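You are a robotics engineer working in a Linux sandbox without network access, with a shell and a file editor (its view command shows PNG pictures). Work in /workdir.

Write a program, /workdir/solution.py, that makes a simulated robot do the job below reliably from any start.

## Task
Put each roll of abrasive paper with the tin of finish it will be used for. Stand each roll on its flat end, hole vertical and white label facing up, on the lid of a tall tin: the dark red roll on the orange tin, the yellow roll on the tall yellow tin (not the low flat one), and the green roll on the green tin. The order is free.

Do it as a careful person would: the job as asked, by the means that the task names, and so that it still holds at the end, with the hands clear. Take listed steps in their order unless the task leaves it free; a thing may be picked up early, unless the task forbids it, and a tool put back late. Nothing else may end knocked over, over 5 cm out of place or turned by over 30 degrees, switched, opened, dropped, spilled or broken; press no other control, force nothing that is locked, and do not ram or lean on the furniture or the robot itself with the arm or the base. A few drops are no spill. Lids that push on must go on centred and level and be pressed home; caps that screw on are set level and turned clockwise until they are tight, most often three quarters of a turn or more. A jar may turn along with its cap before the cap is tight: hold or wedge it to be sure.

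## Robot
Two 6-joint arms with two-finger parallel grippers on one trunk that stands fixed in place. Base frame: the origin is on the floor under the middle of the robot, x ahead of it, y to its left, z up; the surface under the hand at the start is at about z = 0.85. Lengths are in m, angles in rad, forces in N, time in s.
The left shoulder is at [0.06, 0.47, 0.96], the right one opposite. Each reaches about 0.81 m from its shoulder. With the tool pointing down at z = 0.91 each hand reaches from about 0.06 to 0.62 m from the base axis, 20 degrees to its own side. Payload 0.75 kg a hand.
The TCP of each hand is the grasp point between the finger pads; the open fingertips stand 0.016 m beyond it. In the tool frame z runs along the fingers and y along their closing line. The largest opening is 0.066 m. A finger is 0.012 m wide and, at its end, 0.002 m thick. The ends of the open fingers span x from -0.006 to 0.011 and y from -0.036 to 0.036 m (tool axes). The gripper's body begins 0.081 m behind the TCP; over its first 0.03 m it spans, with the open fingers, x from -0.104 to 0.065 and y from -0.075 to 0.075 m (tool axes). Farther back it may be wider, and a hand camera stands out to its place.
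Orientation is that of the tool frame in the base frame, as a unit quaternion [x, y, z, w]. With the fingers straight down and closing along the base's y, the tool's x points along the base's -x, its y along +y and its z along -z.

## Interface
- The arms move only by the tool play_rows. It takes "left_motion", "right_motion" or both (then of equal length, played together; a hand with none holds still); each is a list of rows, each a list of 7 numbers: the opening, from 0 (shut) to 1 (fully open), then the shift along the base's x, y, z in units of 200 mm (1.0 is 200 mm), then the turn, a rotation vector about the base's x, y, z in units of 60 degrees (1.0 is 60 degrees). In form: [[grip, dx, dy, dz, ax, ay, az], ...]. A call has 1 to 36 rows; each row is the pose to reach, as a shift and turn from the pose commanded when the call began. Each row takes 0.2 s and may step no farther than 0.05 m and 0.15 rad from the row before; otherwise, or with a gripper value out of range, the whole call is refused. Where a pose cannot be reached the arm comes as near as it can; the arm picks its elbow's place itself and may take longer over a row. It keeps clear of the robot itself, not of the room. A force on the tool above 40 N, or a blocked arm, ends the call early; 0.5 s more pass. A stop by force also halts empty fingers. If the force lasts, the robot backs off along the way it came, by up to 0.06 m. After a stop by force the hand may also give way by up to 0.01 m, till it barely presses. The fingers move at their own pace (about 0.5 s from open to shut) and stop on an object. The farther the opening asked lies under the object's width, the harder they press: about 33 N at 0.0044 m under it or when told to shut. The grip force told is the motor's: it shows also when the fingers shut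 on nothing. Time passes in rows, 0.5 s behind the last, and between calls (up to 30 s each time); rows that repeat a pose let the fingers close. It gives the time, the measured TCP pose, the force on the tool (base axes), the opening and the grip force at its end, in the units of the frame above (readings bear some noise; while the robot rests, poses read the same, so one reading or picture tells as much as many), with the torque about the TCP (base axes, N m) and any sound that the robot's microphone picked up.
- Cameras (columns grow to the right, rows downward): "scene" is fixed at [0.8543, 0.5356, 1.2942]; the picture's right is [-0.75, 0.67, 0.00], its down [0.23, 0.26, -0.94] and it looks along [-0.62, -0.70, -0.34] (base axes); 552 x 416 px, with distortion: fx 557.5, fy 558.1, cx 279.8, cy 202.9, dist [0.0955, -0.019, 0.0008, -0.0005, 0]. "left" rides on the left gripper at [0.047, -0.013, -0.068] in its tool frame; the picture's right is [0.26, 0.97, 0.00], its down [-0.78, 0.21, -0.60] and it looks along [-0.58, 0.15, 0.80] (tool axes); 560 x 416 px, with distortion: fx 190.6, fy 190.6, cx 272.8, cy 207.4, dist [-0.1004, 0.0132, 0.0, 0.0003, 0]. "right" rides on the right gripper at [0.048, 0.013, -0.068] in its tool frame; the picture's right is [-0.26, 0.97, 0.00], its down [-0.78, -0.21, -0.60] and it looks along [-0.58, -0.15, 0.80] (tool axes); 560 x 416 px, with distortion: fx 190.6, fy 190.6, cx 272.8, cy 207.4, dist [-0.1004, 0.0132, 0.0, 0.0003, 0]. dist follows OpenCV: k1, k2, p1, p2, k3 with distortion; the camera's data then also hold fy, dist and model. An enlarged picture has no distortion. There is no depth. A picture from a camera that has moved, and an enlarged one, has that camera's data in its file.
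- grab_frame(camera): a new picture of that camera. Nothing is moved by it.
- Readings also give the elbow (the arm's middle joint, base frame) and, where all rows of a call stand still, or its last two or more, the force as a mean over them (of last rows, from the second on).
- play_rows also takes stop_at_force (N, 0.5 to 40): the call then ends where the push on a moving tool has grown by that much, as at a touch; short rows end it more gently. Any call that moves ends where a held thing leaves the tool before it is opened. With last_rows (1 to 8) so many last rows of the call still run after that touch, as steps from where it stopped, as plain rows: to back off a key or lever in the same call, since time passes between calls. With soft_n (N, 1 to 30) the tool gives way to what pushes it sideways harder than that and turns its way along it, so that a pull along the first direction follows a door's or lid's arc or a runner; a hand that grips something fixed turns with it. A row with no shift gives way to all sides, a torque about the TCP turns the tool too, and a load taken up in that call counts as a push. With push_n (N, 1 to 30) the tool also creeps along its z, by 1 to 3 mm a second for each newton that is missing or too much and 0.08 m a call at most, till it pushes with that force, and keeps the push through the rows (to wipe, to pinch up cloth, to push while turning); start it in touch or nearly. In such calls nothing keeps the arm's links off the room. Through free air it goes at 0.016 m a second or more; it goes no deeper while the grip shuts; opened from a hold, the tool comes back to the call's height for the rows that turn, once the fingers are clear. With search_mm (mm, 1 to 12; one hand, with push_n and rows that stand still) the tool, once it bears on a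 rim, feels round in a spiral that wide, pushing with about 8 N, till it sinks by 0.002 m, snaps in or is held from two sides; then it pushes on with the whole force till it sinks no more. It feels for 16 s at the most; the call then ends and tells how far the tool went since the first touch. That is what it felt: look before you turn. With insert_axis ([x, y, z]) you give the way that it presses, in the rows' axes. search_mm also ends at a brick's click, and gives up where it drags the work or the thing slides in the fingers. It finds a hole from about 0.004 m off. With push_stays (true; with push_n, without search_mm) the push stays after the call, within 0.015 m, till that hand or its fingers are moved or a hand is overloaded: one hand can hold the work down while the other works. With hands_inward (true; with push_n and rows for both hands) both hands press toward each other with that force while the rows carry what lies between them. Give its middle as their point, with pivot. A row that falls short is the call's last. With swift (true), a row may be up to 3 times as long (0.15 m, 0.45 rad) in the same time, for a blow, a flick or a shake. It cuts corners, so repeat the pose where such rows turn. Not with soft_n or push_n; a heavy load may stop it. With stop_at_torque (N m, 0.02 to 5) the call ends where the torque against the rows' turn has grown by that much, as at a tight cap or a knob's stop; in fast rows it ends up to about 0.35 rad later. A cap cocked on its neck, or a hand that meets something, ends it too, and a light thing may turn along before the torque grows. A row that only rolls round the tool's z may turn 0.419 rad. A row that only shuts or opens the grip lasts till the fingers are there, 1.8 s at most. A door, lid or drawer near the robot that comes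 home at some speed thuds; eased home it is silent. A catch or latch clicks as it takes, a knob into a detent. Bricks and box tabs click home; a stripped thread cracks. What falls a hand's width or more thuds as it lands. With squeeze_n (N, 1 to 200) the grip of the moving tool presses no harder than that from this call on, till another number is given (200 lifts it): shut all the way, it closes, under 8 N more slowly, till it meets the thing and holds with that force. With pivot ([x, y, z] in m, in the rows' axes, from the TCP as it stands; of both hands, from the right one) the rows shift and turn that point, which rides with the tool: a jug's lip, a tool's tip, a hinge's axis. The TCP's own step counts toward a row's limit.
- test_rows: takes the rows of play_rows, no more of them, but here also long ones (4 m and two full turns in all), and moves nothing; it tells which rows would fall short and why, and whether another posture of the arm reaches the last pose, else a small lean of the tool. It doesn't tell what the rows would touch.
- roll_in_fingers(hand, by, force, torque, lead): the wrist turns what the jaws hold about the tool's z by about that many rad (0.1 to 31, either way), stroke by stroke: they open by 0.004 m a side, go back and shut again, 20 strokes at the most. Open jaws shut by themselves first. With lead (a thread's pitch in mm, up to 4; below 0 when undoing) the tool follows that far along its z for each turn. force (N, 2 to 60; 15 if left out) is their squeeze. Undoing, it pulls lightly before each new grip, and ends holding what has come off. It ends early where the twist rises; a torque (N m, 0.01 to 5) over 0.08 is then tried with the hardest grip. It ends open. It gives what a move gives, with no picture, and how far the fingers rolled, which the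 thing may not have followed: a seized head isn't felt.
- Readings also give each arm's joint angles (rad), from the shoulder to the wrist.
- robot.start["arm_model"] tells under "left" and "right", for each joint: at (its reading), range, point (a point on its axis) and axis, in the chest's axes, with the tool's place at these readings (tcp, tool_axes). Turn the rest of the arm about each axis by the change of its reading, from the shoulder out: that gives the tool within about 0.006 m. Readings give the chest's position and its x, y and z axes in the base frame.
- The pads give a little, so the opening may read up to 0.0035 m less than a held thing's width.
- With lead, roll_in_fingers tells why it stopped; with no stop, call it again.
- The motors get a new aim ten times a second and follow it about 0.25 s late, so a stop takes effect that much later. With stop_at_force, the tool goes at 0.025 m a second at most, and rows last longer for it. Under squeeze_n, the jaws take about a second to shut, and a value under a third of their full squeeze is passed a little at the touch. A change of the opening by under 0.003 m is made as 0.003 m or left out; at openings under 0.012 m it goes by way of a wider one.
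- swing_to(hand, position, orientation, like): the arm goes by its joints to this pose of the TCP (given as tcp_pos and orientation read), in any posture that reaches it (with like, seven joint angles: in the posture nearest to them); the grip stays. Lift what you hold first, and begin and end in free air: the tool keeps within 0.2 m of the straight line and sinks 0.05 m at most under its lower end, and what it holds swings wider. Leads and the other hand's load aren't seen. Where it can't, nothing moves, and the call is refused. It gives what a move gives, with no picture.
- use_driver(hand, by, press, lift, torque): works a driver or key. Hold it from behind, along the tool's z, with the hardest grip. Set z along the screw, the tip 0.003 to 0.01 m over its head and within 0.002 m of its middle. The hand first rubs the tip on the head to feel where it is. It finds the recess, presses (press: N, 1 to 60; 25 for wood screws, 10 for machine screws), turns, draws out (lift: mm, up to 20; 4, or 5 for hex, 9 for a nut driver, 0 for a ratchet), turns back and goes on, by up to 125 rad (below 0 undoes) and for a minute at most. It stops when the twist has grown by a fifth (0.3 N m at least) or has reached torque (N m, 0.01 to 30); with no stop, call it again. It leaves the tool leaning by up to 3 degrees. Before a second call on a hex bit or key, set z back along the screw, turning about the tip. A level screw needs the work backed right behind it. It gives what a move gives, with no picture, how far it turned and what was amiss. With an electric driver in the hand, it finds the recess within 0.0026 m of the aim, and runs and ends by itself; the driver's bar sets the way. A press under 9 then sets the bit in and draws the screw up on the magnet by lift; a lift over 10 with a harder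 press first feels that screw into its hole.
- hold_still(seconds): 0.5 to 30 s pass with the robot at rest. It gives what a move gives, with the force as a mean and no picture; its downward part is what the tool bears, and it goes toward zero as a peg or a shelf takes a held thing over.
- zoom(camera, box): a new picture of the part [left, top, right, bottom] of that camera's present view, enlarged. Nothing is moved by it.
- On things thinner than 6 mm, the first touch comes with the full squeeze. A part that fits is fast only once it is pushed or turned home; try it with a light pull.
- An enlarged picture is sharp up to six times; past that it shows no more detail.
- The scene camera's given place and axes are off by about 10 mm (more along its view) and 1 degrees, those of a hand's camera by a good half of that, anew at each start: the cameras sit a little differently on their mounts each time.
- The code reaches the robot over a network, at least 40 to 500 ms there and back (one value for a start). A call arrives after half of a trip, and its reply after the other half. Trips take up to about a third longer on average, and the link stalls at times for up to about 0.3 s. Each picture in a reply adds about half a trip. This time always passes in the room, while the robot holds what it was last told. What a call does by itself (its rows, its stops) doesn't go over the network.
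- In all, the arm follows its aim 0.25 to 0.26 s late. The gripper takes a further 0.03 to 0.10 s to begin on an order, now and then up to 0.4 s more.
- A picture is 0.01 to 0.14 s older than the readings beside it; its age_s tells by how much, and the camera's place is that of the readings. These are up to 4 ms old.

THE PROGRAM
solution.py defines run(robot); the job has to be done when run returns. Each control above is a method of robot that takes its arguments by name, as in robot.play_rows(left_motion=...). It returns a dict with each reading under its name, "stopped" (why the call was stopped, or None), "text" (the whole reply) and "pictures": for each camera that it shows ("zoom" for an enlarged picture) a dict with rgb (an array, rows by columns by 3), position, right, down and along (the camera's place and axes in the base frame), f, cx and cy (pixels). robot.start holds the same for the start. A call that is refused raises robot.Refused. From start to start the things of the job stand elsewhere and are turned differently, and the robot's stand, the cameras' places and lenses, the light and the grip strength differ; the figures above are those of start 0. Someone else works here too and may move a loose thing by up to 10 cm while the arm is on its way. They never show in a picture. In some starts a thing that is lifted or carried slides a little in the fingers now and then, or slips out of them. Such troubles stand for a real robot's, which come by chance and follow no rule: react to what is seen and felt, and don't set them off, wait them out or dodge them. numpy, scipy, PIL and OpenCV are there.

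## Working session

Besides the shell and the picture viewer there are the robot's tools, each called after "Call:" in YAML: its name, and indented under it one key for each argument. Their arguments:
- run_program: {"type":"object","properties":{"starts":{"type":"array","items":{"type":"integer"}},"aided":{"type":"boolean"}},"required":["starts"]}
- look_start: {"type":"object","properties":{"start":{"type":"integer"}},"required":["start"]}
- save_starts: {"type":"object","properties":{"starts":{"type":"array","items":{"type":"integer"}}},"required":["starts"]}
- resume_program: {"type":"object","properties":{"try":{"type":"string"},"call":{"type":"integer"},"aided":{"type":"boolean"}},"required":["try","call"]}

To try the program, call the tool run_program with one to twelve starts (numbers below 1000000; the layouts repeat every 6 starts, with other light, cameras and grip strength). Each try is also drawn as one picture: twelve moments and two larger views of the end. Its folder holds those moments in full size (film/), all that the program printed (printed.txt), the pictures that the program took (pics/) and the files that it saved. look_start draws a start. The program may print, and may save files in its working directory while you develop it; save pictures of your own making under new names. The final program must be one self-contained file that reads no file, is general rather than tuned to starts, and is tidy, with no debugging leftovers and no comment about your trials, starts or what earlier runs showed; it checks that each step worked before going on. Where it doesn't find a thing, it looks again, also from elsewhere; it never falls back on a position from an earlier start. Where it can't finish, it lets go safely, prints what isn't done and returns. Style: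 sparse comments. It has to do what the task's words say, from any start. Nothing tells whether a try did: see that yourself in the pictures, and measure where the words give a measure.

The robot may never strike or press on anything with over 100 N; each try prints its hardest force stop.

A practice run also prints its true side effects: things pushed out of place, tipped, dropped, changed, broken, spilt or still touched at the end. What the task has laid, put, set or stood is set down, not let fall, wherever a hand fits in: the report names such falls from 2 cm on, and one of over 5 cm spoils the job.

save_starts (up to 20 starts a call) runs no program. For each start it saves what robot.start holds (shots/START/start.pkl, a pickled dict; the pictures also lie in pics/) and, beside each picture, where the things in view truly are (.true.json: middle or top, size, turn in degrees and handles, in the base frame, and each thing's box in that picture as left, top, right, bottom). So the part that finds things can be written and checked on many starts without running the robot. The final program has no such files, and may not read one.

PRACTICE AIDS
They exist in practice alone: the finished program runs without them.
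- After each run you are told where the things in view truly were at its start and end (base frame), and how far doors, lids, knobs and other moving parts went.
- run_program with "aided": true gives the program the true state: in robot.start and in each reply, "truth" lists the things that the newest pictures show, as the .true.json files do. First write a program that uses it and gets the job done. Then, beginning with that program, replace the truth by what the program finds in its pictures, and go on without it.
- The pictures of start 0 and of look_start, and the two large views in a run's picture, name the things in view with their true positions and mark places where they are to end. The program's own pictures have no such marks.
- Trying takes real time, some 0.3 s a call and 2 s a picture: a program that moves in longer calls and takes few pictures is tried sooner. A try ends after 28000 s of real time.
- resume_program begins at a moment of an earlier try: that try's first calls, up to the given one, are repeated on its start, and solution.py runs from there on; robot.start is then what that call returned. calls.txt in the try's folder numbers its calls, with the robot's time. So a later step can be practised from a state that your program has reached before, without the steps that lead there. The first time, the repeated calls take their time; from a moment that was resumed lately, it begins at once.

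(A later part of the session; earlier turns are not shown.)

```bash
cd /workdir && cat dev/vis.py
```

```text
TABLE_Z = 0.85
ROLL_R, HOLE_R, ROLL_H = 0.050, 0.0254, 0.036
TIN_R, TIN_H = 0.055, 0.118
WRAP_R, WRAP_LOW, WRAP_HIGH = 0.0541, -0.0508, 0.0494
LID_Z = TABLE_Z + TIN_H

# Typical colours as (ln R/G, ln G/B).
CHROMA = {
    ("roll", "red"): (0.51, 0.15), ("roll", "yellow"): (0.17, 0.54), ("roll", "green"): (-0.27, 0.19),
    ("tin", "red"): (0.63, 0.48), ("tin", "yellow"): (0.19, 0.54), ("tin", "green"): (-0.17, 0.25),
}
SHADE = np.array([0.1, 0.3])  # shadows are lit by the wood and so look warmer


def chroma(rgb):
    log = np.log(np.maximum(rgb, 0) + 6.0)
    return log[..., :2] - log[..., 1:]


def likeness(values, colour, spread=1.0):
    """1 for the same colour, falling off more slowly with saturation than with hue."""
    along = unit(np.array(colour))
    d = values - colour
    return np.exp(-0.5 * ((d @ along / 0.12) ** 2 + (d @ [-along[1], along[0]] / 0.075) ** 2) / spread ** 2)


def perpendiculars(axis, towards):
    first = unit(towards - (towards * axis).sum(-1, keepdims=True) * axis + 1e-7 * np.cross(axis, [0.6, 0.7, 0.3]))
    return first, np.cross(axis, first)


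class View:
    """A picture with its camera, and a mask of where the fingers leave the view free."""

    def __init__(self, picture):
        self.rgb = cv2.GaussianBlur(picture["rgb"].astype(np.float32), (0, 0), 0.7)
        self.chroma = chroma(cv2.GaussianBlur(self.rgb, (0, 0), 0.9))
        axes = np.stack([picture["right"], picture["down"], picture["along"]], -1)
        self.place(pose(np.array(picture["position"]), turn(rotvec(axes))))
        self.f, self.fy = picture["f"], picture.get("fy", picture["f"])
        self.cx, self.cy = picture["cx"], picture["cy"]
        self.dist = picture.get("dist", np.zeros(5))
        self.free = np.zeros(self.rgb.shape[:2], np.float32)
        self.free[3:-3, 3:-3] = 1

    def place(self, T):
        self.pose, self.eye = T, T[:3, 3]

    def project(self, points):
        p = (points - self.eye) @ self.pose[:3, :3]
        depth = np.maximum(p[..., 2], 1e-4)
        x, y = p[..., 0] / depth, p[..., 1] / depth
        k1, k2, p1, p2, k3 = self.dist
        r2 = np.minimum(x * x + y * y, 6.0)
        gain = 1 + r2 * (k1 + r2 * (k2 + r2 * k3))
        u = self.cx + self.f * (x * gain + 2 * p1 * x * y + p2 * (r2 + 2 * x * x))
        v = self.cy + self.fy * (y * gain + 2 * p2 * x * y + p1 * (r2 + 2 * y * y))
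        return np.clip(np.stack([u, v], -1), -3000, 3000)

    def sample(self, image, points):
        uv = self.project(points).astype(np.float32)
        flat = np.resize(uv, (uv.size // 2048 + 1, 1024, 2))
        out = cv2.remap(image.astype(np.float32, copy=False), flat, None, cv2.INTER_LINEAR)
        return out.reshape((-1,) + image.shape[2:])[:uv.size // 2].reshape(uv.shape[:-1] + image.shape[2:])

    def hide(self, points):
        hull = cv2.convexHull(self.project(points).astype(np.int32))
        cv2.fillConvexPoly(self.free, hull, 0)
        cv2.polylines(self.free, [hull], True, 0, 5)


def outline(kind, centre, axis, eye, n):
    """Points on the border of a thing's coloured surface, their outward normals and whether they face the eye."""
    centre, axis = centre[..., None, :], axis[..., None, :]
    first, second = perpendiculars(axis, eye - centre)
    height = ((eye - centre) * axis).sum(-1, keepdims=True)
    radius = ROLL_R if kind == "roll" else WRAP_R
    graze = np.arccos(np.minimum(radius / np.maximum(((eye - centre) * first).sum(-1, keepdims=True), 1e-6), 1))
    parts = []

    def arc(angles, r, level, outward, valid=True):
        radial = np.cos(angles) * first + np.sin(angles) * second
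        parts.append((centre + r * radial + level * axis, np.cross(axis, radial), outward(radial), valid))

    def sides(low, high, m):
        for angle in (graze, -graze):
            radial = np.cos(angle) * first + np.sin(angle) * second
            parts.append((centre + radius * radial + np.linspace(low, high, m)[:, None] * axis, axis, radial, graze > 0.3))

    s = (np.arange(n)[:, None] + 0.5) / n * 2 - 1
    if kind == "roll":
        near = np.where(height > 0, 0.5, -0.5) * ROLL_H
        face_seen = np.abs(height) > ROLL_H / 2
        level = np.where(np.abs(s * np.pi) < graze, -near, near)
        arc(s * np.pi, ROLL_R, level, lambda radial: ROLL_R * radial + level * axis)
        ring = (np.arange(2 * n // 3)[:, None] + 0.5) / (2 * n // 3) * 2 * np.pi
        arc(ring, HOLE_R, near, lambda radial: -radial, face_seen & (np.abs(height) - ROLL_H / 2 > 0.2 * np.linalg.norm(eye - centre, axis=-1, keepdims=True)))
        sides(-0.3 * ROLL_H, 0.3 * ROLL_H, max(2, n // 12))
    else:
        arc(s[::2] * graze * 0.95, WRAP_R, WRAP_HIGH, lambda radial: axis, graze > 0.3)
        arc(s[::2] * graze * 0.95, WRAP_R, WRAP_LOW, lambda radial: -axis, graze > 0.3)
        sides(WRAP_LOW + 0.01, WRAP_HIGH - 0.01, n // 4)
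    points, tangent, hint, valid = (np.concatenate([np.broadcast_to(part[i], part[0].shape) for part in parts], -2) for i in range(4))
    normal = unit(np.cross(tangent, points - eye))
    return points, normal * np.sign((normal * hint).sum(-1, keepdims=True)), valid[..., 0]


def find_edges(view, points, normals, reach, weigh):
    """Offset (m) and strength of the best edge along each normal, and the size of a pixel there."""
    pixel = 1e-3 / np.maximum(np.linalg.norm(view.project(points + 1e-3 * normals) - view.project(points), axis=-1), 1e-3)
    step = np.maximum(reach / 12, 0.4 * pixel)
    line = points[:, None] + (np.arange(-19, 20) * step[:, None])[..., None] * normals[:, None]
    rgb = view.sample(view.rgb, line)
    inner = (rgb[:, :25] + rgb[:, 1:26] + rgb[:, 2:27]) / 3
    outer = (rgb[:, 12:37] + rgb[:, 13:38] + rgb[:, 14:39]) / 3
    slope = np.linalg.norm(rgb[:, 9:34] + rgb[:, 8:33] - rgb[:, 6:31] - rgb[:, 5:30], axis=-1)
    peak = np.zeros(slope.shape, bool)
    peak[:, 1:-1] = (slope[:, 1:-1] >= slope[:, :-2]) & (slope[:, 1:-1] > slope[:, 2:])
    contrast = slope / (np.linalg.norm(inner, axis=-1) + 30)
    strength = peak * contrast / (contrast + 0.15) * weigh(inner, outer)
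    best = np.clip((strength * np.exp(-0.5 * (np.arange(-12, 13) / 11) ** 2)).argmax(1), 1, 23)
    row = np.arange(len(points))
    a, b, c = slope[row, best - 1], slope[row, best], slope[row, best + 1]
    offset = (best - 12 + np.clip(0.5 * (a - c) / np.minimum(a - 2 * b + c, -1e-6), -0.5, 0.5)) * step
    found = points + offset[:, None] * normals
    free = (view.sample(view.free, points) > 0.99) & (view.sample(view.free, found) > 0.99)
    return offset, strength[row, best], pixel, free


def robust_solve(jacobian, offset, weight, scale, prior, prior_offset):
    x, w = np.zeros(jacobian.shape[1]), weight / (1 + (offset / (3 * scale)) ** 2)
    for _ in range(6):
        A = jacobian.T * (w / scale ** 2)
        x = np.linalg.solve(A @ jacobian + prior.T @ prior, A @ offset + prior.T @ prior_offset)
        w = weight / (1 + ((offset - jacobian @ x) / scale) ** 2) ** 2
    return x


class Thing:
    """A roll or tin; a roll's axis points out of its labelled end once that is known."""

    def __init__(self, kind, colour, centre, axis, score=0.0):
        self.kind, self.colour, self.centre, self.axis, self.score = kind, colour, centre, axis, score
        self.key, self.labelled, self.doubt = (kind, colour), False, np.inf

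    def moved(self, T):
        thing = copy.copy(self)
        thing.centre, thing.axis = T[:3, :3] @ self.centre + T[:3, 3], T[:3, :3] @ self.axis
        return thing

    def facing(self, direction):
        thing = copy.copy(self)
        thing.axis = self.axis if self.axis @ direction >= 0 else -self.axis
        return thing


def fit(view, guess, reaches=(0.010, 0.007, 0.005, 0.003, 0.002, 0.0015), tilt_sd=0.3):
    """Pulls the outline of the guess onto the picture's edges; the score is the share of it that then lies on them."""
    centre, axis = guess.centre, guess.axis
    typical = np.array(CHROMA[guess.kind, guess.colour])
    for reach in reaches + reaches[-1:]:
        points, normals, valid = outline(guess.kind, centre, axis, view.eye, 96)
        points, normals = points[valid], normals[valid]
        inside = points - 0.005 * normals
        rgb = view.sample(view.rgb, inside)[view.sample(view.free, inside) > 0.99]
        seen, bright = chroma(rgb), rgb.sum(-1)
        dim = bright < 0.6 * np.percentile(np.r_[bright, 0], 90)
        keep = np.maximum(likeness(seen, typical, 1.6), dim * likeness(seen - SHADE, typical, 1.6)) > 0.15
        if keep.sum() < 12:
            return Thing(guess.kind, guess.colour, centre, axis)
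        owns = [np.median(half, 0) for half in np.array_split(seen[keep][np.argsort(bright[keep])], 2)]

        def like(colours, spread):
            return np.maximum(*(likeness(chroma(colours), own, spread) for own in owns))

        offset, strength, pixel, free = find_edges(view, points, normals, reach, lambda inner, outer: like(inner, 1.2) * (1 - 0.85 * like(outer, 0.8)))
        a, b = perpendiculars(axis, np.array([1.0, 0, 0]))
        lever = np.cross(points - centre, normals)
        jacobian = np.column_stack([normals, lever @ a, lever @ b])
        drift = np.cross(axis, guess.axis)
        x = robust_solve(jacobian, offset, strength * free, np.maximum(0.8 * pixel, reach / 4),
                         np.diag([40, 40, 40, 1 / tilt_sd, 1 / tilt_sd]), np.array([0, 0, 0, drift @ a, drift @ b]) / tilt_sd)
        centre, axis = centre + x[:3], turn(x[3] * a + x[4] * b) @ axis
    miss = (offset - jacobian @ x) / np.maximum(pixel, 0.0007)
    hit = np.exp(-0.5 * miss ** 2) * np.minimum(strength / 0.3, 1) * free
    return Thing(guess.kind, guess.colour, centre, axis, hit.sum() / max(free.sum(), 0.5 * len(free)) * likeness(np.array(owns), typical, 4.0).max())


def rough_scores(view, kind, colour, centres, axes):
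    like = cv2.GaussianBlur(likeness(view.chroma, CHROMA[kind, colour], 1.2).astype(np.float32), (0, 0), 1.0)
    scores = []
    for i in range(0, len(centres), 4000):
        points, normals, valid = outline(kind, centres[i:i + 4000], axes[i:i + 4000], view.eye, 18)
        valid = valid & (view.sample(view.free, points) > 0.99)
        gain = view.sample(like, points - 0.008 * normals) - 0.8 * view.sample(like, points + 0.008 * normals)
        scores.append((gain * valid).sum(-1) / np.maximum(valid.sum(-1), 0.75 * valid.shape[-1]))
    return np.concatenate(scores)


def best_fit(view, kind, colour, centres, axes, tries=8, **options):
    best = Thing(kind, colour, np.zeros(3), UP)
    if len(centres):
        scores = rough_scores(view, kind, colour, centres, axes)
        for _ in range(tries):
            i = scores.argmax()
            if scores[i] < 0.1:
                break
            best = max(best, fit(view, Thing(kind, colour, centres[i], axes[i]), **options), key=lambda t: t.score)
            scores[(np.linalg.norm(centres - centres[i], axis=-1) < 0.03) & (np.abs(axes @ axes[i]) > 0.88)] = 0
    return best


def search_near(view, guess, within, tilt=0.0):
    span = np.linspace(-within, within, 2 * int(np.ceil(within / 0.006)) + 1)
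    ray = guess.centre - view.eye
    a, b = perpendiculars(unit(ray), UP)
    rays = (ray + span[:, None, None] * a + span[:, None] * b).reshape(-1, 3)
    centres = view.eye + np.concatenate([rays * (1 + k * within / np.linalg.norm(ray)) for k in (-0.6, 0, 0.6)])
    a, b = perpendiculars(guess.axis, np.array([0.6, 0.8, 0]))
    axes = np.array([guess.axis] + [turn(tilt * d) @ guess.axis for d in (a, -a, b, -b) if tilt])
    best = best_fit(view, guess.kind, guess.colour, np.repeat(centres, len(axes), 0), np.tile(axes, (len(centres), 1)),
                    tries=4, tilt_sd=0.3 if guess.kind == "roll" else 0.08)
    return max(best, fit(view, guess), key=lambda t: t.score)


def face_on(view, roll):
    """How squarely the camera sees a flat end: 0 from the side, 1 along the hole."""
    ray = view.eye - roll.centre
    return (abs(ray @ roll.axis) - ROLL_H / 2) / np.linalg.norm(ray)


def label_side(view, roll):
    """The roll's axis pointing out of its labelled end, or None if this picture doesn't tell."""
    axis = roll.axis * np.sign((view.eye - roll.centre) @ roll.axis)
    if face_on(view, roll) < 0.3:
        return None
    a, b = perpendiculars(axis, np.array([0.6, 0.8, 0]))
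    angles = np.arange(90)[:, None, None] * np.pi / 45
    points = roll.centre + ROLL_H / 2 * axis + np.linspace(0.031, 0.045, 8)[:, None] * (np.cos(angles) * a + np.sin(angles) * b)
    rgb, free = view.sample(view.rgb, points), view.sample(view.free, points) > 0.99
    if free.mean() < 0.3:
        return None
    own = np.median(chroma(rgb[free]), 0)
    white = free & (chroma(rgb) @ own < 0.55 * own @ own) & (rgb.min(-1) > 1.4 * np.median(rgb[free].min(-1)))
    patch = max(np.roll(white, k, 0)[:11].mean() for k in range(90))
    if patch > 0.2:
        return axis
    plain = free & (likeness(chroma(rgb), own, 1.3) > 0.3)
    if patch < 0.05 and min(np.roll(plain, k, 0)[:11].mean() for k in range(90)) > 0.6:
        return -axis
    return None


def rest_height(axis):
    return ROLL_H / 2 * np.abs(axis[..., 2]) + ROLL_R * np.hypot(axis[..., 0], axis[..., 1])


def search(view, kind, colour, around=(0.48, 0.0), within=0.65):
    """Best match for a tin standing on the bench, or for a roll lying there in any way or on a lid."""
    span = np.arange(-within, within, 0.01)
    grid = np.stack(np.meshgrid(around[0] + span, around[1] + span), -1).reshape(-1, 2)
    grid = grid[(grid[:, 0] > 0.15) & (grid[:, 0] < 0.85)]
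    like = likeness(view.chroma, CHROMA[kind, colour], 1.2) * view.free
    stances = [(TABLE_Z + TIN_H / 2, UP[None])]
    if kind == "roll":
        stances = [(TABLE_Z + ROLL_H / 2, UP[None]), (LID_Z + ROLL_H / 2, UP[None])]
        for tilt, count, sweep in ((0.4, 7, 2), (0.8, 12, 2), (1.2, 14, 2), (np.pi / 2, 8, 1)):
            axes = spin(2, np.arange(count) / count * sweep * np.pi) @ [np.sin(tilt), 0, np.cos(tilt)]
            stances.append((TABLE_Z + rest_height(axes[0]), axes))
    centres, axes = [], []
    for height, options in stances:
        spots = np.column_stack([grid, np.full(len(grid), height)])
        a, b = perpendiculars(unit(spots - view.eye), np.array([0.3, 0.9, 0.1]))
        share = np.mean([view.sample(like, spots + 0.032 * (np.cos(t) * a + np.sin(t) * b)) for t in np.arange(10) * np.pi / 5], 0)
        order = np.argsort(-share)[:500]
        spots = spots[order[share[order] > 0.15]]
        centres.append(np.repeat(spots, len(options), 0))
        axes.append(np.tile(options, (len(spots), 1)))
    return best_fit(view, kind, colour, np.concatenate(centres), np.concatenate(axes), tilt_sd=0.3 if kind == "roll" else 0.03)


# Straight edges of a finger that the hand camera sees, in tool axes, with y measured from the pad.
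FINGER_EDGES = np.array([
    [[0.0073, 0.0020, 0.016], [0.0134, 0.0147, -0.014]],
    [[0.0073, 0.0, 0.016], [-0.0023, 0.0, 0.016]],
    [[-0.0023, 0.0, 0.016], [-0.0182, 0.0043, -0.028]],
])


def on_fingers(points, width):
    points = points + [0, width / 2, 0]
    return np.stack([points * [1, -1, 1], points])


def finger_outline(T, width, eye):
    s = np.concatenate([np.linspace(0.06, 1, 24), np.linspace(0.25, 0.8, 6), np.linspace(0.06, 1, 24)])[:, None]
    start, end = np.repeat(FINGER_EDGES, (24, 6, 24), 0).transpose(1, 0, 2)
    points, ahead, core = (apply(T, on_fingers(p, width).reshape(-1, 3)) for p in (
        start + s * (end - start), start + (s + 1) * (end - start), start * 0 + [0.002, 0.004, 0]))
    normals = unit(np.cross(ahead - points, points - eye))
    return points, normals * np.sign((normals * (points - core)).sum(-1, keepdims=True))


def locate_fingers(view, T, width):
    """Pose of the hand as its own camera sees it, given the pose T that was read, and the share of edges found."""
    points, normals = finger_outline(T, width, view.eye)
    span = np.arange(-0.018, 0.0181, 0.0018)
    shifts = np.stack(np.meshgrid(span, span, span), -1).reshape(-1, 1, 3)
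    bright = np.log(cv2.GaussianBlur(view.rgb.mean(-1), (0, 0), 1.5) + 15)
    step = view.sample(bright, (points + 0.0016 * normals)[::2] + shifts) - view.sample(bright, (points - 0.0016 * normals)[::2] + shifts)
    seen = shifted(T, shifts[np.tanh(2 * step).mean(-1).argmax(), 0])
    for reach in (0.003, 0.002, 0.0015, 0.001, 0.001):
        points, normals = finger_outline(seen, width, view.eye)
        offset, strength, pixel, free = find_edges(
            view, points, normals, reach, lambda inner, outer: np.clip(outer.sum(-1) / (inner.sum(-1) + 30) - 1, 0, 1))
        jacobian = np.column_stack([normals, np.cross(points - seen[:3, 3], normals)])
        drift = np.r_[T[:3, 3] - seen[:3, 3], rotvec(T[:3, :3] @ seen[:3, :3].T)]
        stiffness = np.diag([100, 100, 100, 400, 400, 400])
        x = robust_solve(jacobian, offset, strength * free, np.maximum(pixel, reach / 4), stiffness, stiffness @ drift)
        seen = pose(seen[:3, 3] + x[:3], turn(x[3:]) @ seen[:3, :3])
    return seen, np.mean((np.abs(offset - jacobian @ x) < 1.5 * pixel) & (strength > 0.3))
```

```bash
cd /workdir && cat dev/hand.py dev/rec.py
```

```text
OPENING = 0.066
TIP = np.array([0.0025, 0.0, 0.016])
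HALF_TIP, TAPER = 0.0048, 0.35

# The hand as spheres (x, y, z, radius) in tool axes; the fingers' y is measured from the pad.
FINGER_BALLS = np.array([[0.0025, 0.002, 0.011, 0.006], [0.0025, 0.006, -0.002, 0.012], [0.003, 0.011, -0.02, 0.018],
                         [0.017, 0.012, -0.038, 0.017], [-0.01, 0.012, -0.038, 0.017]])
BODY_BALLS = np.array([[0, y, -0.072, 0.028] for y in (-0.058, -0.02, 0.02, 0.058)]
                      + [[0.05, 0, -0.085, 0.026], [-0.093, 0, -0.11, 0.036], [-0.05, 0, -0.11, 0.022],
                         [0, 0, -0.11, 0.038], [0, 0, -0.155, 0.042]])
FINGER_HULLS = [
    np.array([[0.0075, 0, 0.016], [-0.003, 0, 0.016], [0.0075, 0.002, 0.016], [0.0155, 0.003, -0.022], [0.0155, 0.019, -0.022],
              [-0.016, 0.004, -0.022], [-0.016, 0.019, -0.022]]),
    np.array([[x, y, z] for x, z in ((0.015, -0.022), (0.023, -0.029), (0.026, -0.037), (0.019, -0.075), (-0.018, -0.075), (-0.018, -0.028))
              for y in (0.004, 0.026)]),
]


class Trouble(Exception):
    pass


class Hand:
    def __init__(self, robot, name):
        self.robot, self.name = robot, name
        self.kin = Kinematics(robot.start["arm_model"][name], np.array(robot.start["chest position"]))
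        self.side = np.sign(self.kin.shoulder[1])
        self.grip, self.load, self.engaged = 1.0, None, False
        self.read(robot.start)
        self.command, self.synced = self.pose, False
        self.mount = np.linalg.inv(self.pose) @ View(robot.start["pictures"][name]).pose
        self.camera, self.camera_score = self.mount, 0.0
        self.view(robot.start["pictures"][name])
        self.resting = self.kin.inverse(pose(np.array([0.33, 0.36 * self.side, 1.17]), spin(0, -0.25 * self.side) @ spin(1, np.pi - 0.1)))[0]

    def read(self, reply):
        self.q = np.delete(reply[self.name + "_joint angles"], 2)
        self.pose = pose(np.array(reply[self.name + "_tcp_pos"]), Rotation.from_quat(reply[self.name + "_orientation"]).as_matrix())
        self.width = reply[self.name + "_width"]

    def view(self, picture):
        """The picture in axes in which the fingers truly are where the hand is read, with the fingers masked."""
        view = View(picture)
        tool = view.pose @ np.linalg.inv(self.mount)
        if self.camera_score < 0.93 and self.load is None and self.width > 0.04:
            seen, score = locate_fingers(view, tool, self.width)
            if score > self.camera_score:
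                self.camera, self.camera_score = np.linalg.inv(seen) @ view.pose, score
        view.place(tool @ self.camera)
        for hull in FINGER_HULLS:
            for finger in on_fingers(hull, self.width):
                view.hide(apply(tool, finger))
        view.tool = tool
        return view

    def look(self):
        return self.view(self.robot.grab_frame(camera=self.name)["pictures"][self.name])

    def balls(self, q, load=None):
        """Centres and radii of spheres round fingers, load, hand and arm, and how many come before the hand's body."""
        local = [np.column_stack([f, FINGER_BALLS[:, 3]]) for f in on_fingers(FINGER_BALLS[:, :3], OPENING if load is None else 0.04)]
        if load is not None:
            a, b = perpendiculars(load.axis, np.array([0.6, 0.8, 0]))
            local.append([[*(load.centre + 0.035 * (np.cos(t) * a + np.sin(t) * b)), 0.02] for t in np.arange(10) * np.pi / 5])
        low = sum(map(len, local))
        local = np.concatenate(local + [BODY_BALLS])
        elbow, wrist, T = self.kin.joints(q)
        arm = [elbow + s * (wrist - elbow) for s in np.linspace(0, 1, 6)] + [elbow + s * (self.kin.shoulder - elbow) for s in (0.25, 0.5)]
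        return np.concatenate([apply(T, local[:, :3]), np.stack(arm, -2)], -2), np.r_[local[:, 3], [0.042] * len(arm)], low

    def dead_band(self, q):
        """Reading minus command at which each joint starts to move forward, and backward, against friction and weight."""
        out = np.linalg.norm((self.kin.joints(q)[1] - self.kin.shoulder)[:2])
        return np.array([-0.002, 0.004, -0.003, -0.002, 0.001, -0.002]), np.array([0.002, 0.094 * out, 0.012, 0.002, 0.005, 0.002])

    def play(self, poses, **options):
        while len(poses):
            turns = rotvec(poses[:36, :3, :3] @ self.command[:3, :3].T)
            wide = np.linalg.norm(turns, axis=1) > 2.4
            n = wide.argmax() + 1 if wide.any() else len(turns)
            rows = np.column_stack([np.full(n, self.grip), (poses[:n, :3, 3] - self.command[:3, 3]) / 0.2, turns[:n] / (np.pi / 3)])
            reply = self.robot.play_rows(**{self.name + "_motion": rows.tolist()}, **options)
            self.read(reply)
            self.command, poses = poses[n - 1], poses[n:]
            if reply["stopped"]:
                self.command = self.pose
                raise Trouble(f"the {self.name} hand was stopped: {reply['stopped']}")

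    def sync(self):
        """Makes the commanded pose known again; needs free air."""
        q = self.q - np.mean(self.dead_band(self.q), 0)
        T = self.kin.forward(q)
        try:
            self.read(self.robot.swing_to(hand=self.name, position=T[:3, 3].tolist(), like=np.insert(q, 2, 0).tolist(),
                                          orientation=Rotation.from_matrix(T[:3, :3]).as_quat().tolist()))
            self.command, self.synced = T, True
        except self.robot.Refused:
            pass

    def follow(self, waypoints, pace=0.03, fine=False, **options):
        """Moves through joint waypoints, leading each joint by its dead band."""
        corners = np.vstack([self.q, waypoints])
        dense = np.concatenate([np.linspace(a, b, 24, endpoint=False) for a, b in zip(corners, corners[1:])] + [corners[-1:]])
        T = self.kin.forward(dense)
        effort = np.maximum(np.linalg.norm(np.diff(T[:, :3, 3], axis=0), axis=1) / pace,
                            np.linalg.norm(rotvec(T[1:, :3, :3] @ np.swapaxes(T[:-1, :3, :3], 1, 2)), axis=1) / 0.11)
        clock = np.r_[0, np.cumsum(effort + 1e-9)]
        steps = np.ones(int(clock[-1]) + 2)
        steps[[0, -1]] = 0.5
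        path = np.column_stack([np.interp(np.cumsum(steps) / steps.sum() * clock[-1], clock, column) for column in dense.T])
        lag = start = self.q - self.kin.inverse(self.command)[0]
        rows, before, last = [], self.q, self.command
        for q in path:
            low, high = self.dead_band(q)
            if fine:
                low, high = np.minimum(low, start), np.maximum(high, start)
            share = np.clip(np.abs(q - before) * len(path) / 0.003, 0, 1)
            lag = lag + share * (np.where(q > before, low, high) - lag)
            T = self.kin.forward(q - lag)
            size = max(np.linalg.norm(T[:3, 3] - last[:3, 3]) / 0.047, np.linalg.norm(rotvec(T[:3, :3] @ last[:3, :3].T)) / 0.135)
            rows.extend(between(last, T, int(size) + 1))
            before, last = q, T
        self.play(np.array(rows + [last]), **options)

    def glide(self, T, pace=0.012, tolerance=0.002, corrections=2, **options):
        """Moves the tool in a straight line and corrects what the readings show to be left."""
        for attempt in range(corrections + 1):
            path, slack = self.kin.inverse(between(self.pose, T, 8))
            if slack[-1] < -0.02 or np.abs(np.diff(np.vstack([self.q, path]), axis=0)).max() > 0.5:
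                raise Trouble(f"the {self.name} hand can't reach there")
            self.follow(path, pace, fine=attempt > 0, **options)
            if np.linalg.norm(self.pose[:3, 3] - T[:3, 3]) < tolerance:
                break

    def set_opening(self, width):
        self.grip = min(width / OPENING, 1.0)
        self.play(np.array([self.command] * 3))

    def raised(self, q, height):
        """The posture with the tool so much higher, and nearer to the shoulder if need be, as a list of one or none."""
        T = self.kin.forward(q)
        inward = unit((self.kin.shoulder - T[:3, 3]) * [1, 1, 0])
        for pull in (0, 0.5, 1.0):
            p, slack = self.kin.inverse(shifted(T, height * (UP + pull * inward)))
            if slack > 0.05 and np.abs(p - q).max() < 1.2:
                return [p]
        return []

    def lift(self, height):
        for q in self.raised(self.q, height):
            self.glide(self.kin.forward(q), corrections=0)
        self.engaged = False

    def release(self, width):
        self.set_opening(width)
        self.load, self.engaged = None, True
        try:
            self.glide(shifted(self.pose, -0.07 * self.pose[:3, 2]), corrections=0)
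        except Trouble:
            self.lift(0.06)
        self.engaged = False


import pickle as _pickle, time as _time


class _Rec:
    def __init__(self, robot):
        self._r, self.log, self.start, self.Refused = robot, [("start", {}, robot.start)], robot.start, robot.Refused

    def __getattr__(self, name):
        def call(**k):
            r = getattr(self._r, name)(**k)
            self.log.append((name, k, r))
            return r
        return call


_run = run
_out = None


def note(*a):
    print(f"[{len(_REC.log) - 1}]", *a, file=_out, flush=True)


def run(robot):
    np.set_printoptions(suppress=True)
    global _out, _REC
    _REC = rec = _Rec(robot)
    _out = open("out.txt", "w")
    t = _time.process_time()
    try:
        _run(rec)
    except Exception:
        import traceback
        traceback.print_exc(file=_out)
        print("CRASH", traceback.format_exc()[-200:])
    finally:
        _out.close()
        print("cpu", round(_time.process_time() - t))
        for n, k, r in rec.log:
            for p in r.get("pictures", {}).values():
                p["png"] = cv2.imencode(".png", p["rgb"])[1]
        _pickle.dump([(n, k, {**r, "pictures": {c: {a: b for a, b in p.items() if a != "rgb"} for c, p in r.get("pictures", {}).items()}}) for n, k, r in rec.log], open("log.pkl", "wb"))
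```

```bash
cd /workdir && sed -n 1,300p dev/job.py
```

```text
COLOURS = ("green", "red", "yellow")
TINS = [("tin", colour) for colour in COLOURS]
SURE = {"roll": 0.68, "tin": 0.6}
CLUTTER_Z = TABLE_Z + 0.03
STAND_OFF = 0.075
ENTRY_WIDTH = 0.056

# Lean (rad) and depth of fingers that pinch a roll's wall, and a cost for the shallow holds.
WALL_GRIPS = [(0.0, 0.019, 0.1), (0.3, 0.016, 0.0), (0.43, 0.0125, 0.15), (0.55, 0.01, 0.35), (-0.4, 0.013, 0.6)]
NOT_FOUND, TOO_FAR = "the roll or its tin was not found", "the roll or its tin is out of reach"
GIVE_WAY = (NOT_FOUND, TOO_FAR)


def flat(v):
    return v * [1, 1, 0]


def angle_between(a, b):
    return np.arccos(np.clip(a @ b, -1, 1))


def align(a, b):
    return turn(perpendiculars(a, b)[1] * angle_between(a, b))


def backed(T, distance):
    return shifted(T, -distance * T[..., :3, 2])


def poses_holding(load, centre, axis, count=72):
    """Tool poses, all round the axis, that bring a held roll to this centre and axis."""
    axes = turn(np.arange(count)[:, None] * 2 * np.pi / count * axis) @ align(load.axis, axis)
    return pose(centre - axes @ load.centre, axes)


def nearest_holding(load, centre, axis, T):
    axes = align(T[:3, :3] @ load.axis, axis) @ T[:3, :3]
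    return pose(centre - axes @ load.centre, axes)


def wall_grip(colour, lean, depth, side):
    """The roll in tool axes, label towards the hand, with one finger in the hole and one outside."""
    axis, ahead = np.array([np.sin(lean), 0, -np.cos(lean)]), np.array([np.cos(lean), 0, np.sin(lean)])
    front, back = (HALF_TIP * np.cos(lean) + (depth + s * HALF_TIP * np.sin(lean)) * max(np.tan(TAPER + s * lean), 0) for s in (-1, 1))
    across = (ROLL_R + np.sqrt(HOLE_R ** 2 - (front + back) ** 2 / 4)) / 2
    return Thing("roll", colour, TIP + (depth - ROLL_H / 2) * axis + (front - back) / 2 * ahead + [0, side * across, 0], axis)


def wall_grips(colour):
    return [(wall_grip(colour, lean, depth, side), cost) for lean, depth, cost in WALL_GRIPS for side in (-1, 1)]


def other_grips(colour):
    """Holds that can't set the roll down label up: by the plain end, or across both ends."""
    return ([(load.facing(-load.axis), cost) for load, cost in wall_grips(colour)]
            + [(Thing("roll", colour, TIP + [0, 0, ROLL_R - 0.026], np.array([0.0, side, 0])), 0.3) for side in (-1, 1)])


def levelling(view, tins):
    """Small turn about the camera and lift that make the tins in this view stand upright on the bench."""
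    rows, wanted = [np.diag([1 / 0.06, 1 / 0.06, 1 / 0.012])], [np.zeros(3)]
    for tin in tins:
        lever = tin.centre - view.eye
        trust = 0.25 / np.linalg.norm(lever)
        rows.append(trust * np.array([[0, 1 / 0.03, 0], [-1 / 0.03, 0, 0], np.array([lever[1], -lever[0], 1]) / 0.004]))
        wanted.append(trust * np.array([*(-tin.axis[:2] / 0.03), (TABLE_Z + TIN_H / 2 - tin.centre[2]) / 0.004]))
    x = np.linalg.lstsq(np.vstack(rows), np.concatenate(wanted), rcond=None)[0]
    axes = turn([x[0], x[1], 0])
    return pose(view.eye - axes @ view.eye + x[2] * UP, axes)


def cylinder_distance(points, centre, axis, radius, height):
    along = (points - centre) @ axis
    side = np.linalg.norm(points - centre - along[..., None] * axis, axis=-1) - radius
    end = np.abs(along) - height / 2
    return np.hypot(np.maximum(side, 0), np.maximum(end, 0)) + np.minimum(np.maximum(side, end), 0)


def on_lid(tin):
    return tin.centre + (TIN_H + ROLL_H) / 2 * UP


def tilted_centre(goal, up, axis):
    """Where a roll with this axis has to touch down so that it tips onto the goal; its low edge slips back a little."""
    downhill, tilt = perpendiculars(up, axis)[0], angle_between(up, axis)
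    edge = goal + (ROLL_R - 0.022 * tilt) * downhill - ROLL_H / 2 * up
    return edge + align(up, axis) @ (ROLL_H / 2 * up - ROLL_R * downhill)


class Bench:
    """What is known of the things on the bench, and how the arms move and look among them."""

    def __init__(self, robot):
        self.robot = robot
        self.hands = [Hand(robot, "left"), Hand(robot, "right")]
        self.things, self.hints, self.props = {}, {}, []

    def other(self, hand):
        return self.hands[hand is self.hands[0]]

    def solids(self, skip=()):
        sizes = {"roll": (ROLL_R, ROLL_H), "tin": (TIN_R, TIN_H)}
        return self.props + [(t.centre, t.axis, *sizes[t.kind]) for key, t in self.things.items() if key not in skip]

    def clearance(self, hand, q, load=None, skip=(), partner=(), margin=0.025, guided=False):
        """Least distance of the arm, hand and load from everything known, for postures q."""
        centres, radii, low = hand.balls(q, load)
        floor = np.where(np.arange(len(radii)) < low, TABLE_Z - 0.03, CLUTTER_Z)
        gap = np.minimum(centres[..., 2] - floor, 0.80 - centres[..., 0])
        for solid in self.solids(skip):
            gap = np.minimum(gap, cylinder_distance(centres, *solid))
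        other = self.other(hand)
        for posture in partner:
            there, sizes, _ = other.balls(posture, other.load if margin else None)
            apart = np.sqrt(np.maximum((centres ** 2).sum(-1)[..., None] + (there ** 2).sum(-1) - 2 * centres @ there.T, 0))
            gap = np.minimum(gap, (apart - sizes).min(-1) - margin)
        # Fingers that a camera guides need only a third of the room.
        return ((gap - radii) * np.where(np.arange(len(radii)) < low * guided, 3, 1)).min(-1)

    def travel(self, hand, goal):
        """Goes to a posture by the shortest of some routes that keep well above the things on the bench."""
        if not hand.synced:
            hand.sync()
        if np.abs(goal - hand.q).max() < 0.03:
            return
        starts, ends = ([[]] + [hand.raised(q, height) for height in (0.04, 0.09, 0.15)] for q in (hand.q, goal))
        best = None
        for route in [a + via + b + [goal] for a in starts for b in ends for via in ([], [hand.resting])]:
            corners = np.vstack([hand.q, route])
            path = np.concatenate([np.linspace(a, b, int(np.abs(b - a).max() / 0.06) + 3) for a, b in zip(corners, corners[1:])])
            gap = self.clearance(hand, path, hand.load, partner=[self.other(hand).q])
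            centres, radii, _ = hand.balls(path, hand.load)
            step = np.linalg.norm(np.diff(centres, axis=0), axis=-1).max(-1)
            sweep = np.linalg.norm(np.diff(centres[..., :2], axis=0), axis=-1)
            too_low = np.maximum(LID_Z + 0.025 + radii - centres[1:, :, 2], 0)
            cost = step.sum() + step @ np.maximum(0.05 - gap[1:], 0) * 150 + (sweep * too_low).max(-1).sum() * 100
            if gap.min() > min(0.012, gap[0] - 0.003, gap[-1] - 0.003) and (best is None or cost < best[0]):
                best = cost, route
        if best is None:
            raise Trouble(f"no free way for the {hand.name} arm")
        hand.follow(best[1])

    def rest(self, hand):
        self.travel(hand, hand.resting)

    def viewpoints(self, hand, target, elevation, distance, facing=None, partner=(), avoid=()):
        """Postures from which the hand's camera has a free view of the target, best first, and their costs."""
        az, el, far, roll = (g.ravel() for g in np.meshgrid(
            np.arange(18) * np.pi / 9, np.unique(np.clip(elevation + np.array([-0.2, 0, 0.2, 0.45]), 0.3, 1.5)),
            distance * np.array([0.9, 1.1, 1.4]), np.arange(8) * np.pi / 4))
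        axes = spin(2, az) @ spin(1, np.pi / 2 + el) @ spin(2, roll)
        eyes = target - far[:, None] * axes[..., 2]
        axes = axes @ spin(1, 0.2)
        q, slack = hand.kin.inverse(pose(eyes - axes @ hand.camera[:3, 3], axes))
        cost = 3 * np.abs(el - elevation) + 4 * np.abs(far / distance - 1) + 0.35 * np.abs(q - hand.q).sum(-1)
        if facing is not None:
            cost += 10 * np.maximum(0.62 - unit(eyes - target) @ facing, 0)
        for eye in avoid:
            cost += 30 * np.maximum(0.15 - np.linalg.norm(eyes - eye, axis=-1), 0)
        keep = slack > 0.25
        q, eyes, cost = q[keep], eyes[keep], cost[keep]
        other = self.other(hand)
        gap = self.clearance(hand, q, partner=[other.q, *partner])
        aims = target + np.array([[0, 0, 0.02], [0, 0, -0.045], [0.045, 0, 0], [-0.045, 0, 0], [0, 0.045, 0], [0, -0.045, 0]])
        sight = aims[:, None] + np.linspace(0.1, 0.95, 14)[:, None] * (eyes[:, None, None] - aims[:, None])
        blocked = np.zeros(sight.shape[:-1], bool)
        for solid in self.solids():
            if np.linalg.norm(flat(solid[0] - target)) > 0.05:
                blocked |= cylinder_distance(sight, *solid) < 0.005
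        centres, radii, low = other.balls(other.q)
        for centre, radius in zip(centres[low:], radii[low:]):
            blocked |= np.linalg.norm(sight - centre, axis=-1) < radius + 0.005
        cost += 8 * blocked.any(-1).mean(-1) + 40 * np.maximum(0.06 - gap, 0)
        return [(cost[i], hand, q[i]) for i in np.argsort(cost) if gap[i] > 0.03][:4]

    def go_look(self, hands, target, elevation, distance, **options):
        """A picture of the target by whichever of these hands is free and best placed."""
        places = [p for hand in hands if hand.load is None for p in self.viewpoints(hand, target, elevation, distance, **options)]
        for _, hand, q in sorted(places, key=lambda place: place[0]):
            try:
                self.travel(hand, q)
            except Trouble:
                continue
            return hand.look()
        raise Trouble("no place to look from")

    def find(self, view, key):
        """The thing in the view's own axes, or None; it is sought first where it was seen last."""
        known, needed = self.things.get(key), SURE[key[0]]
        if known is None:
            best = search(view, *key)
        else:
            best = search_near(view, known, 0.04)
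            if best.score < needed + 0.1:
                best = max(best, search(view, *key, known.centre, 0.15), key=lambda t: t.score)
            if np.linalg.norm(best.centre - known.centre) < 0.035 and abs(best.axis @ known.axis) > 0.97:
                needed -= 0.2
        note("  find", key, round(best.score, 2), best.centre.round(3), best.axis.round(2))
        if best.kind == "tin":
            possible = abs(best.centre[2] - TIN_H / 2 - TABLE_Z) < 0.05 and best.axis[2] > 0.97
        else:
            possible = TABLE_Z - 0.05 < best.centre[2] - rest_height(best.axis) < LID_Z + 0.09
        if possible and best.score > needed and np.linalg.norm(best.centre - view.eye) < 0.55 and (best.kind == "tin" or face_on(view, best) > 0.2):
            return best
        if possible and best.score > max(0.4, self.hints.get(key, best).score - 1e-6):
            self.hints[key] = best
        return None

    def observe(self, view, rolls=()):
        """Finds the tins and these rolls in a picture, levels them and remembers those seen from near."""
        found = [thing for thing in (self.find(view, key) for key in [*TINS, *rolls]) if thing]
        view.level = levelling(view, [thing for thing in found if thing.kind == "tin"])
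        seen = {}
        for thing in found:
            known, far = self.things.get(thing.key), np.linalg.norm(thing.centre - view.eye)
            same = known is not None and np.linalg.norm(known.centre - thing.centre) < 0.04 and abs(known.axis @ thing.axis) > 0.9
            if thing.kind == "roll":
                label = label_side(view, thing)
                thing = thing.facing(label if label is not None else known.axis if same else UP)
                thing.labelled = label is not None or (same and known.labelled)
            seen[thing.key] = thing = thing.moved(view.level)
            thing.doubt = far - 0.5 * thing.score
            if not same or thing.doubt < known.doubt + 0.1 or thing.labelled > known.labelled:
                self.remember(thing)
        return seen

    def remember(self, thing):
        if thing.kind == "tin":
            thing = copy.copy(thing)
            thing.centre, thing.axis = np.r_[thing.centre[:2], TABLE_Z + TIN_H / 2], UP
        elif 0.2 < abs(thing.axis[2]) < 0.95 and thing.centre[2] < LID_Z:
            # A slanting roll leans on something, which stays there when the roll is gone.
            prop = flat(thing.centre - 0.068 * unit(flat(thing.facing(UP).axis))) + (TABLE_Z + 0.035) * UP
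            if all(np.linalg.norm(prop - solid[0]) > 0.045 for solid in self.props):
                self.props.append((prop, UP, 0.04, 0.07))
        self.things[thing.key] = thing

    def survey(self, keys):
        """Looks over the bench, from more and more places, until all of these things are found."""
        places = [(0.43, 0.13, 1.25), (0.36, 0.2, 0.9), (0.56, 0.18, 1.25), (0.4, 0.4, 1.1), (0.3, 0.02, 1.2), (0.64, 0.05, 1.0)]
        sweeps = [([hand], np.array([x, y * hand.side, 0.9]), elevation, 0.33) for x, y, elevation in places for hand in self.hands]
        eyes = []
        for turn_number in range(18):
            missing = [key for key in keys if key not in self.things]
            if not missing or not sweeps:
                return
            if turn_number == 2:
                scene = View(self.robot.grab_frame(camera="scene")["pictures"]["scene"])
                self.hints.update({thing.key: thing for thing in (self.find(scene, key) for key in missing) if thing})
            hint = next((self.hints.pop(key) for key in missing if turn_number >= 2 and turn_number % 2 == 0 and key in self.hints), None)
            try:
                if hint:
                    view = self.go_look(self.hands, hint.centre, 0.9, 0.26, avoid=eyes)
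                else:
                    view = self.go_look(*sweeps.pop(0))
            except Trouble:
                continue
            eyes.append(view.eye)
            self.observe(view, [key for key in keys if key[0] == "roll"])

    def inspect(self, key, also=()):
        """Looks at a roll from up to four places until its labelled end is known; returns what the last one shows, and that place."""
        eyes, seen = [], {}
        for attempt in range(4):
            roll = self.things[key]
            end = roll.facing(UP).axis * (-1 if attempt % 2 and abs(roll.axis[2]) < 0.3 else 1)
            view = self.go_look(self.hands, roll.centre, 0.7, 0.25, facing=end, avoid=eyes)
            eyes.append(view.eye)
            seen = self.observe(view, [key])
            if all(k in seen for k in (key, *also)) and seen[key].labelled:
                break
            if key not in seen and attempt:
                del self.things[key]
                raise Trouble(f"the {key[1]} roll isn't where it was")
        return seen, view.eye


class Job(Bench):
    def __init__(self, robot):
        super().__init__(robot)
        self.done, self.regrips, self.reasons = set(), dict.fromkeys(COLOURS, 0), {}

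    def rate(self, hand, T, others, clear, **options):
        """Stand-off postures and costs of tool poses, infinite where they or their companions are out of reach or blocked."""
        q, slack = hand.kin.inverse(np.stack([T, *others]))
        cost = np.full(len(T), np.inf)
        ok = (slack.min(0) > 0.05) & (np.abs(q - q[0]).max((0, 2)) < 1.2)
        gap = self.clearance(hand, q[:, ok], guided=True, **options).min(0)
        cost[ok] = np.where(gap > 0.005, 40 * np.maximum(clear - gap, 0) + 4 * np.maximum(0.45 - slack.min(0)[ok], 0), np.inf)
        return q[1], cost

    def grasps(self, hand, load, roll, **options):
        T = poses_holding(load, roll.centre, roll.axis)
        return T, *self.rate(hand, T, [backed(T, STAND_OFF), shifted(T, 0.06 * UP)], 0.045, skip=[roll.key], **options)

    def placings(self, hand, load, goal, up=UP):
        """Ways to set a held roll down; far from the shoulder it has to come down on its near edge first."""
        tilts = np.arange(14) * 0.055
```

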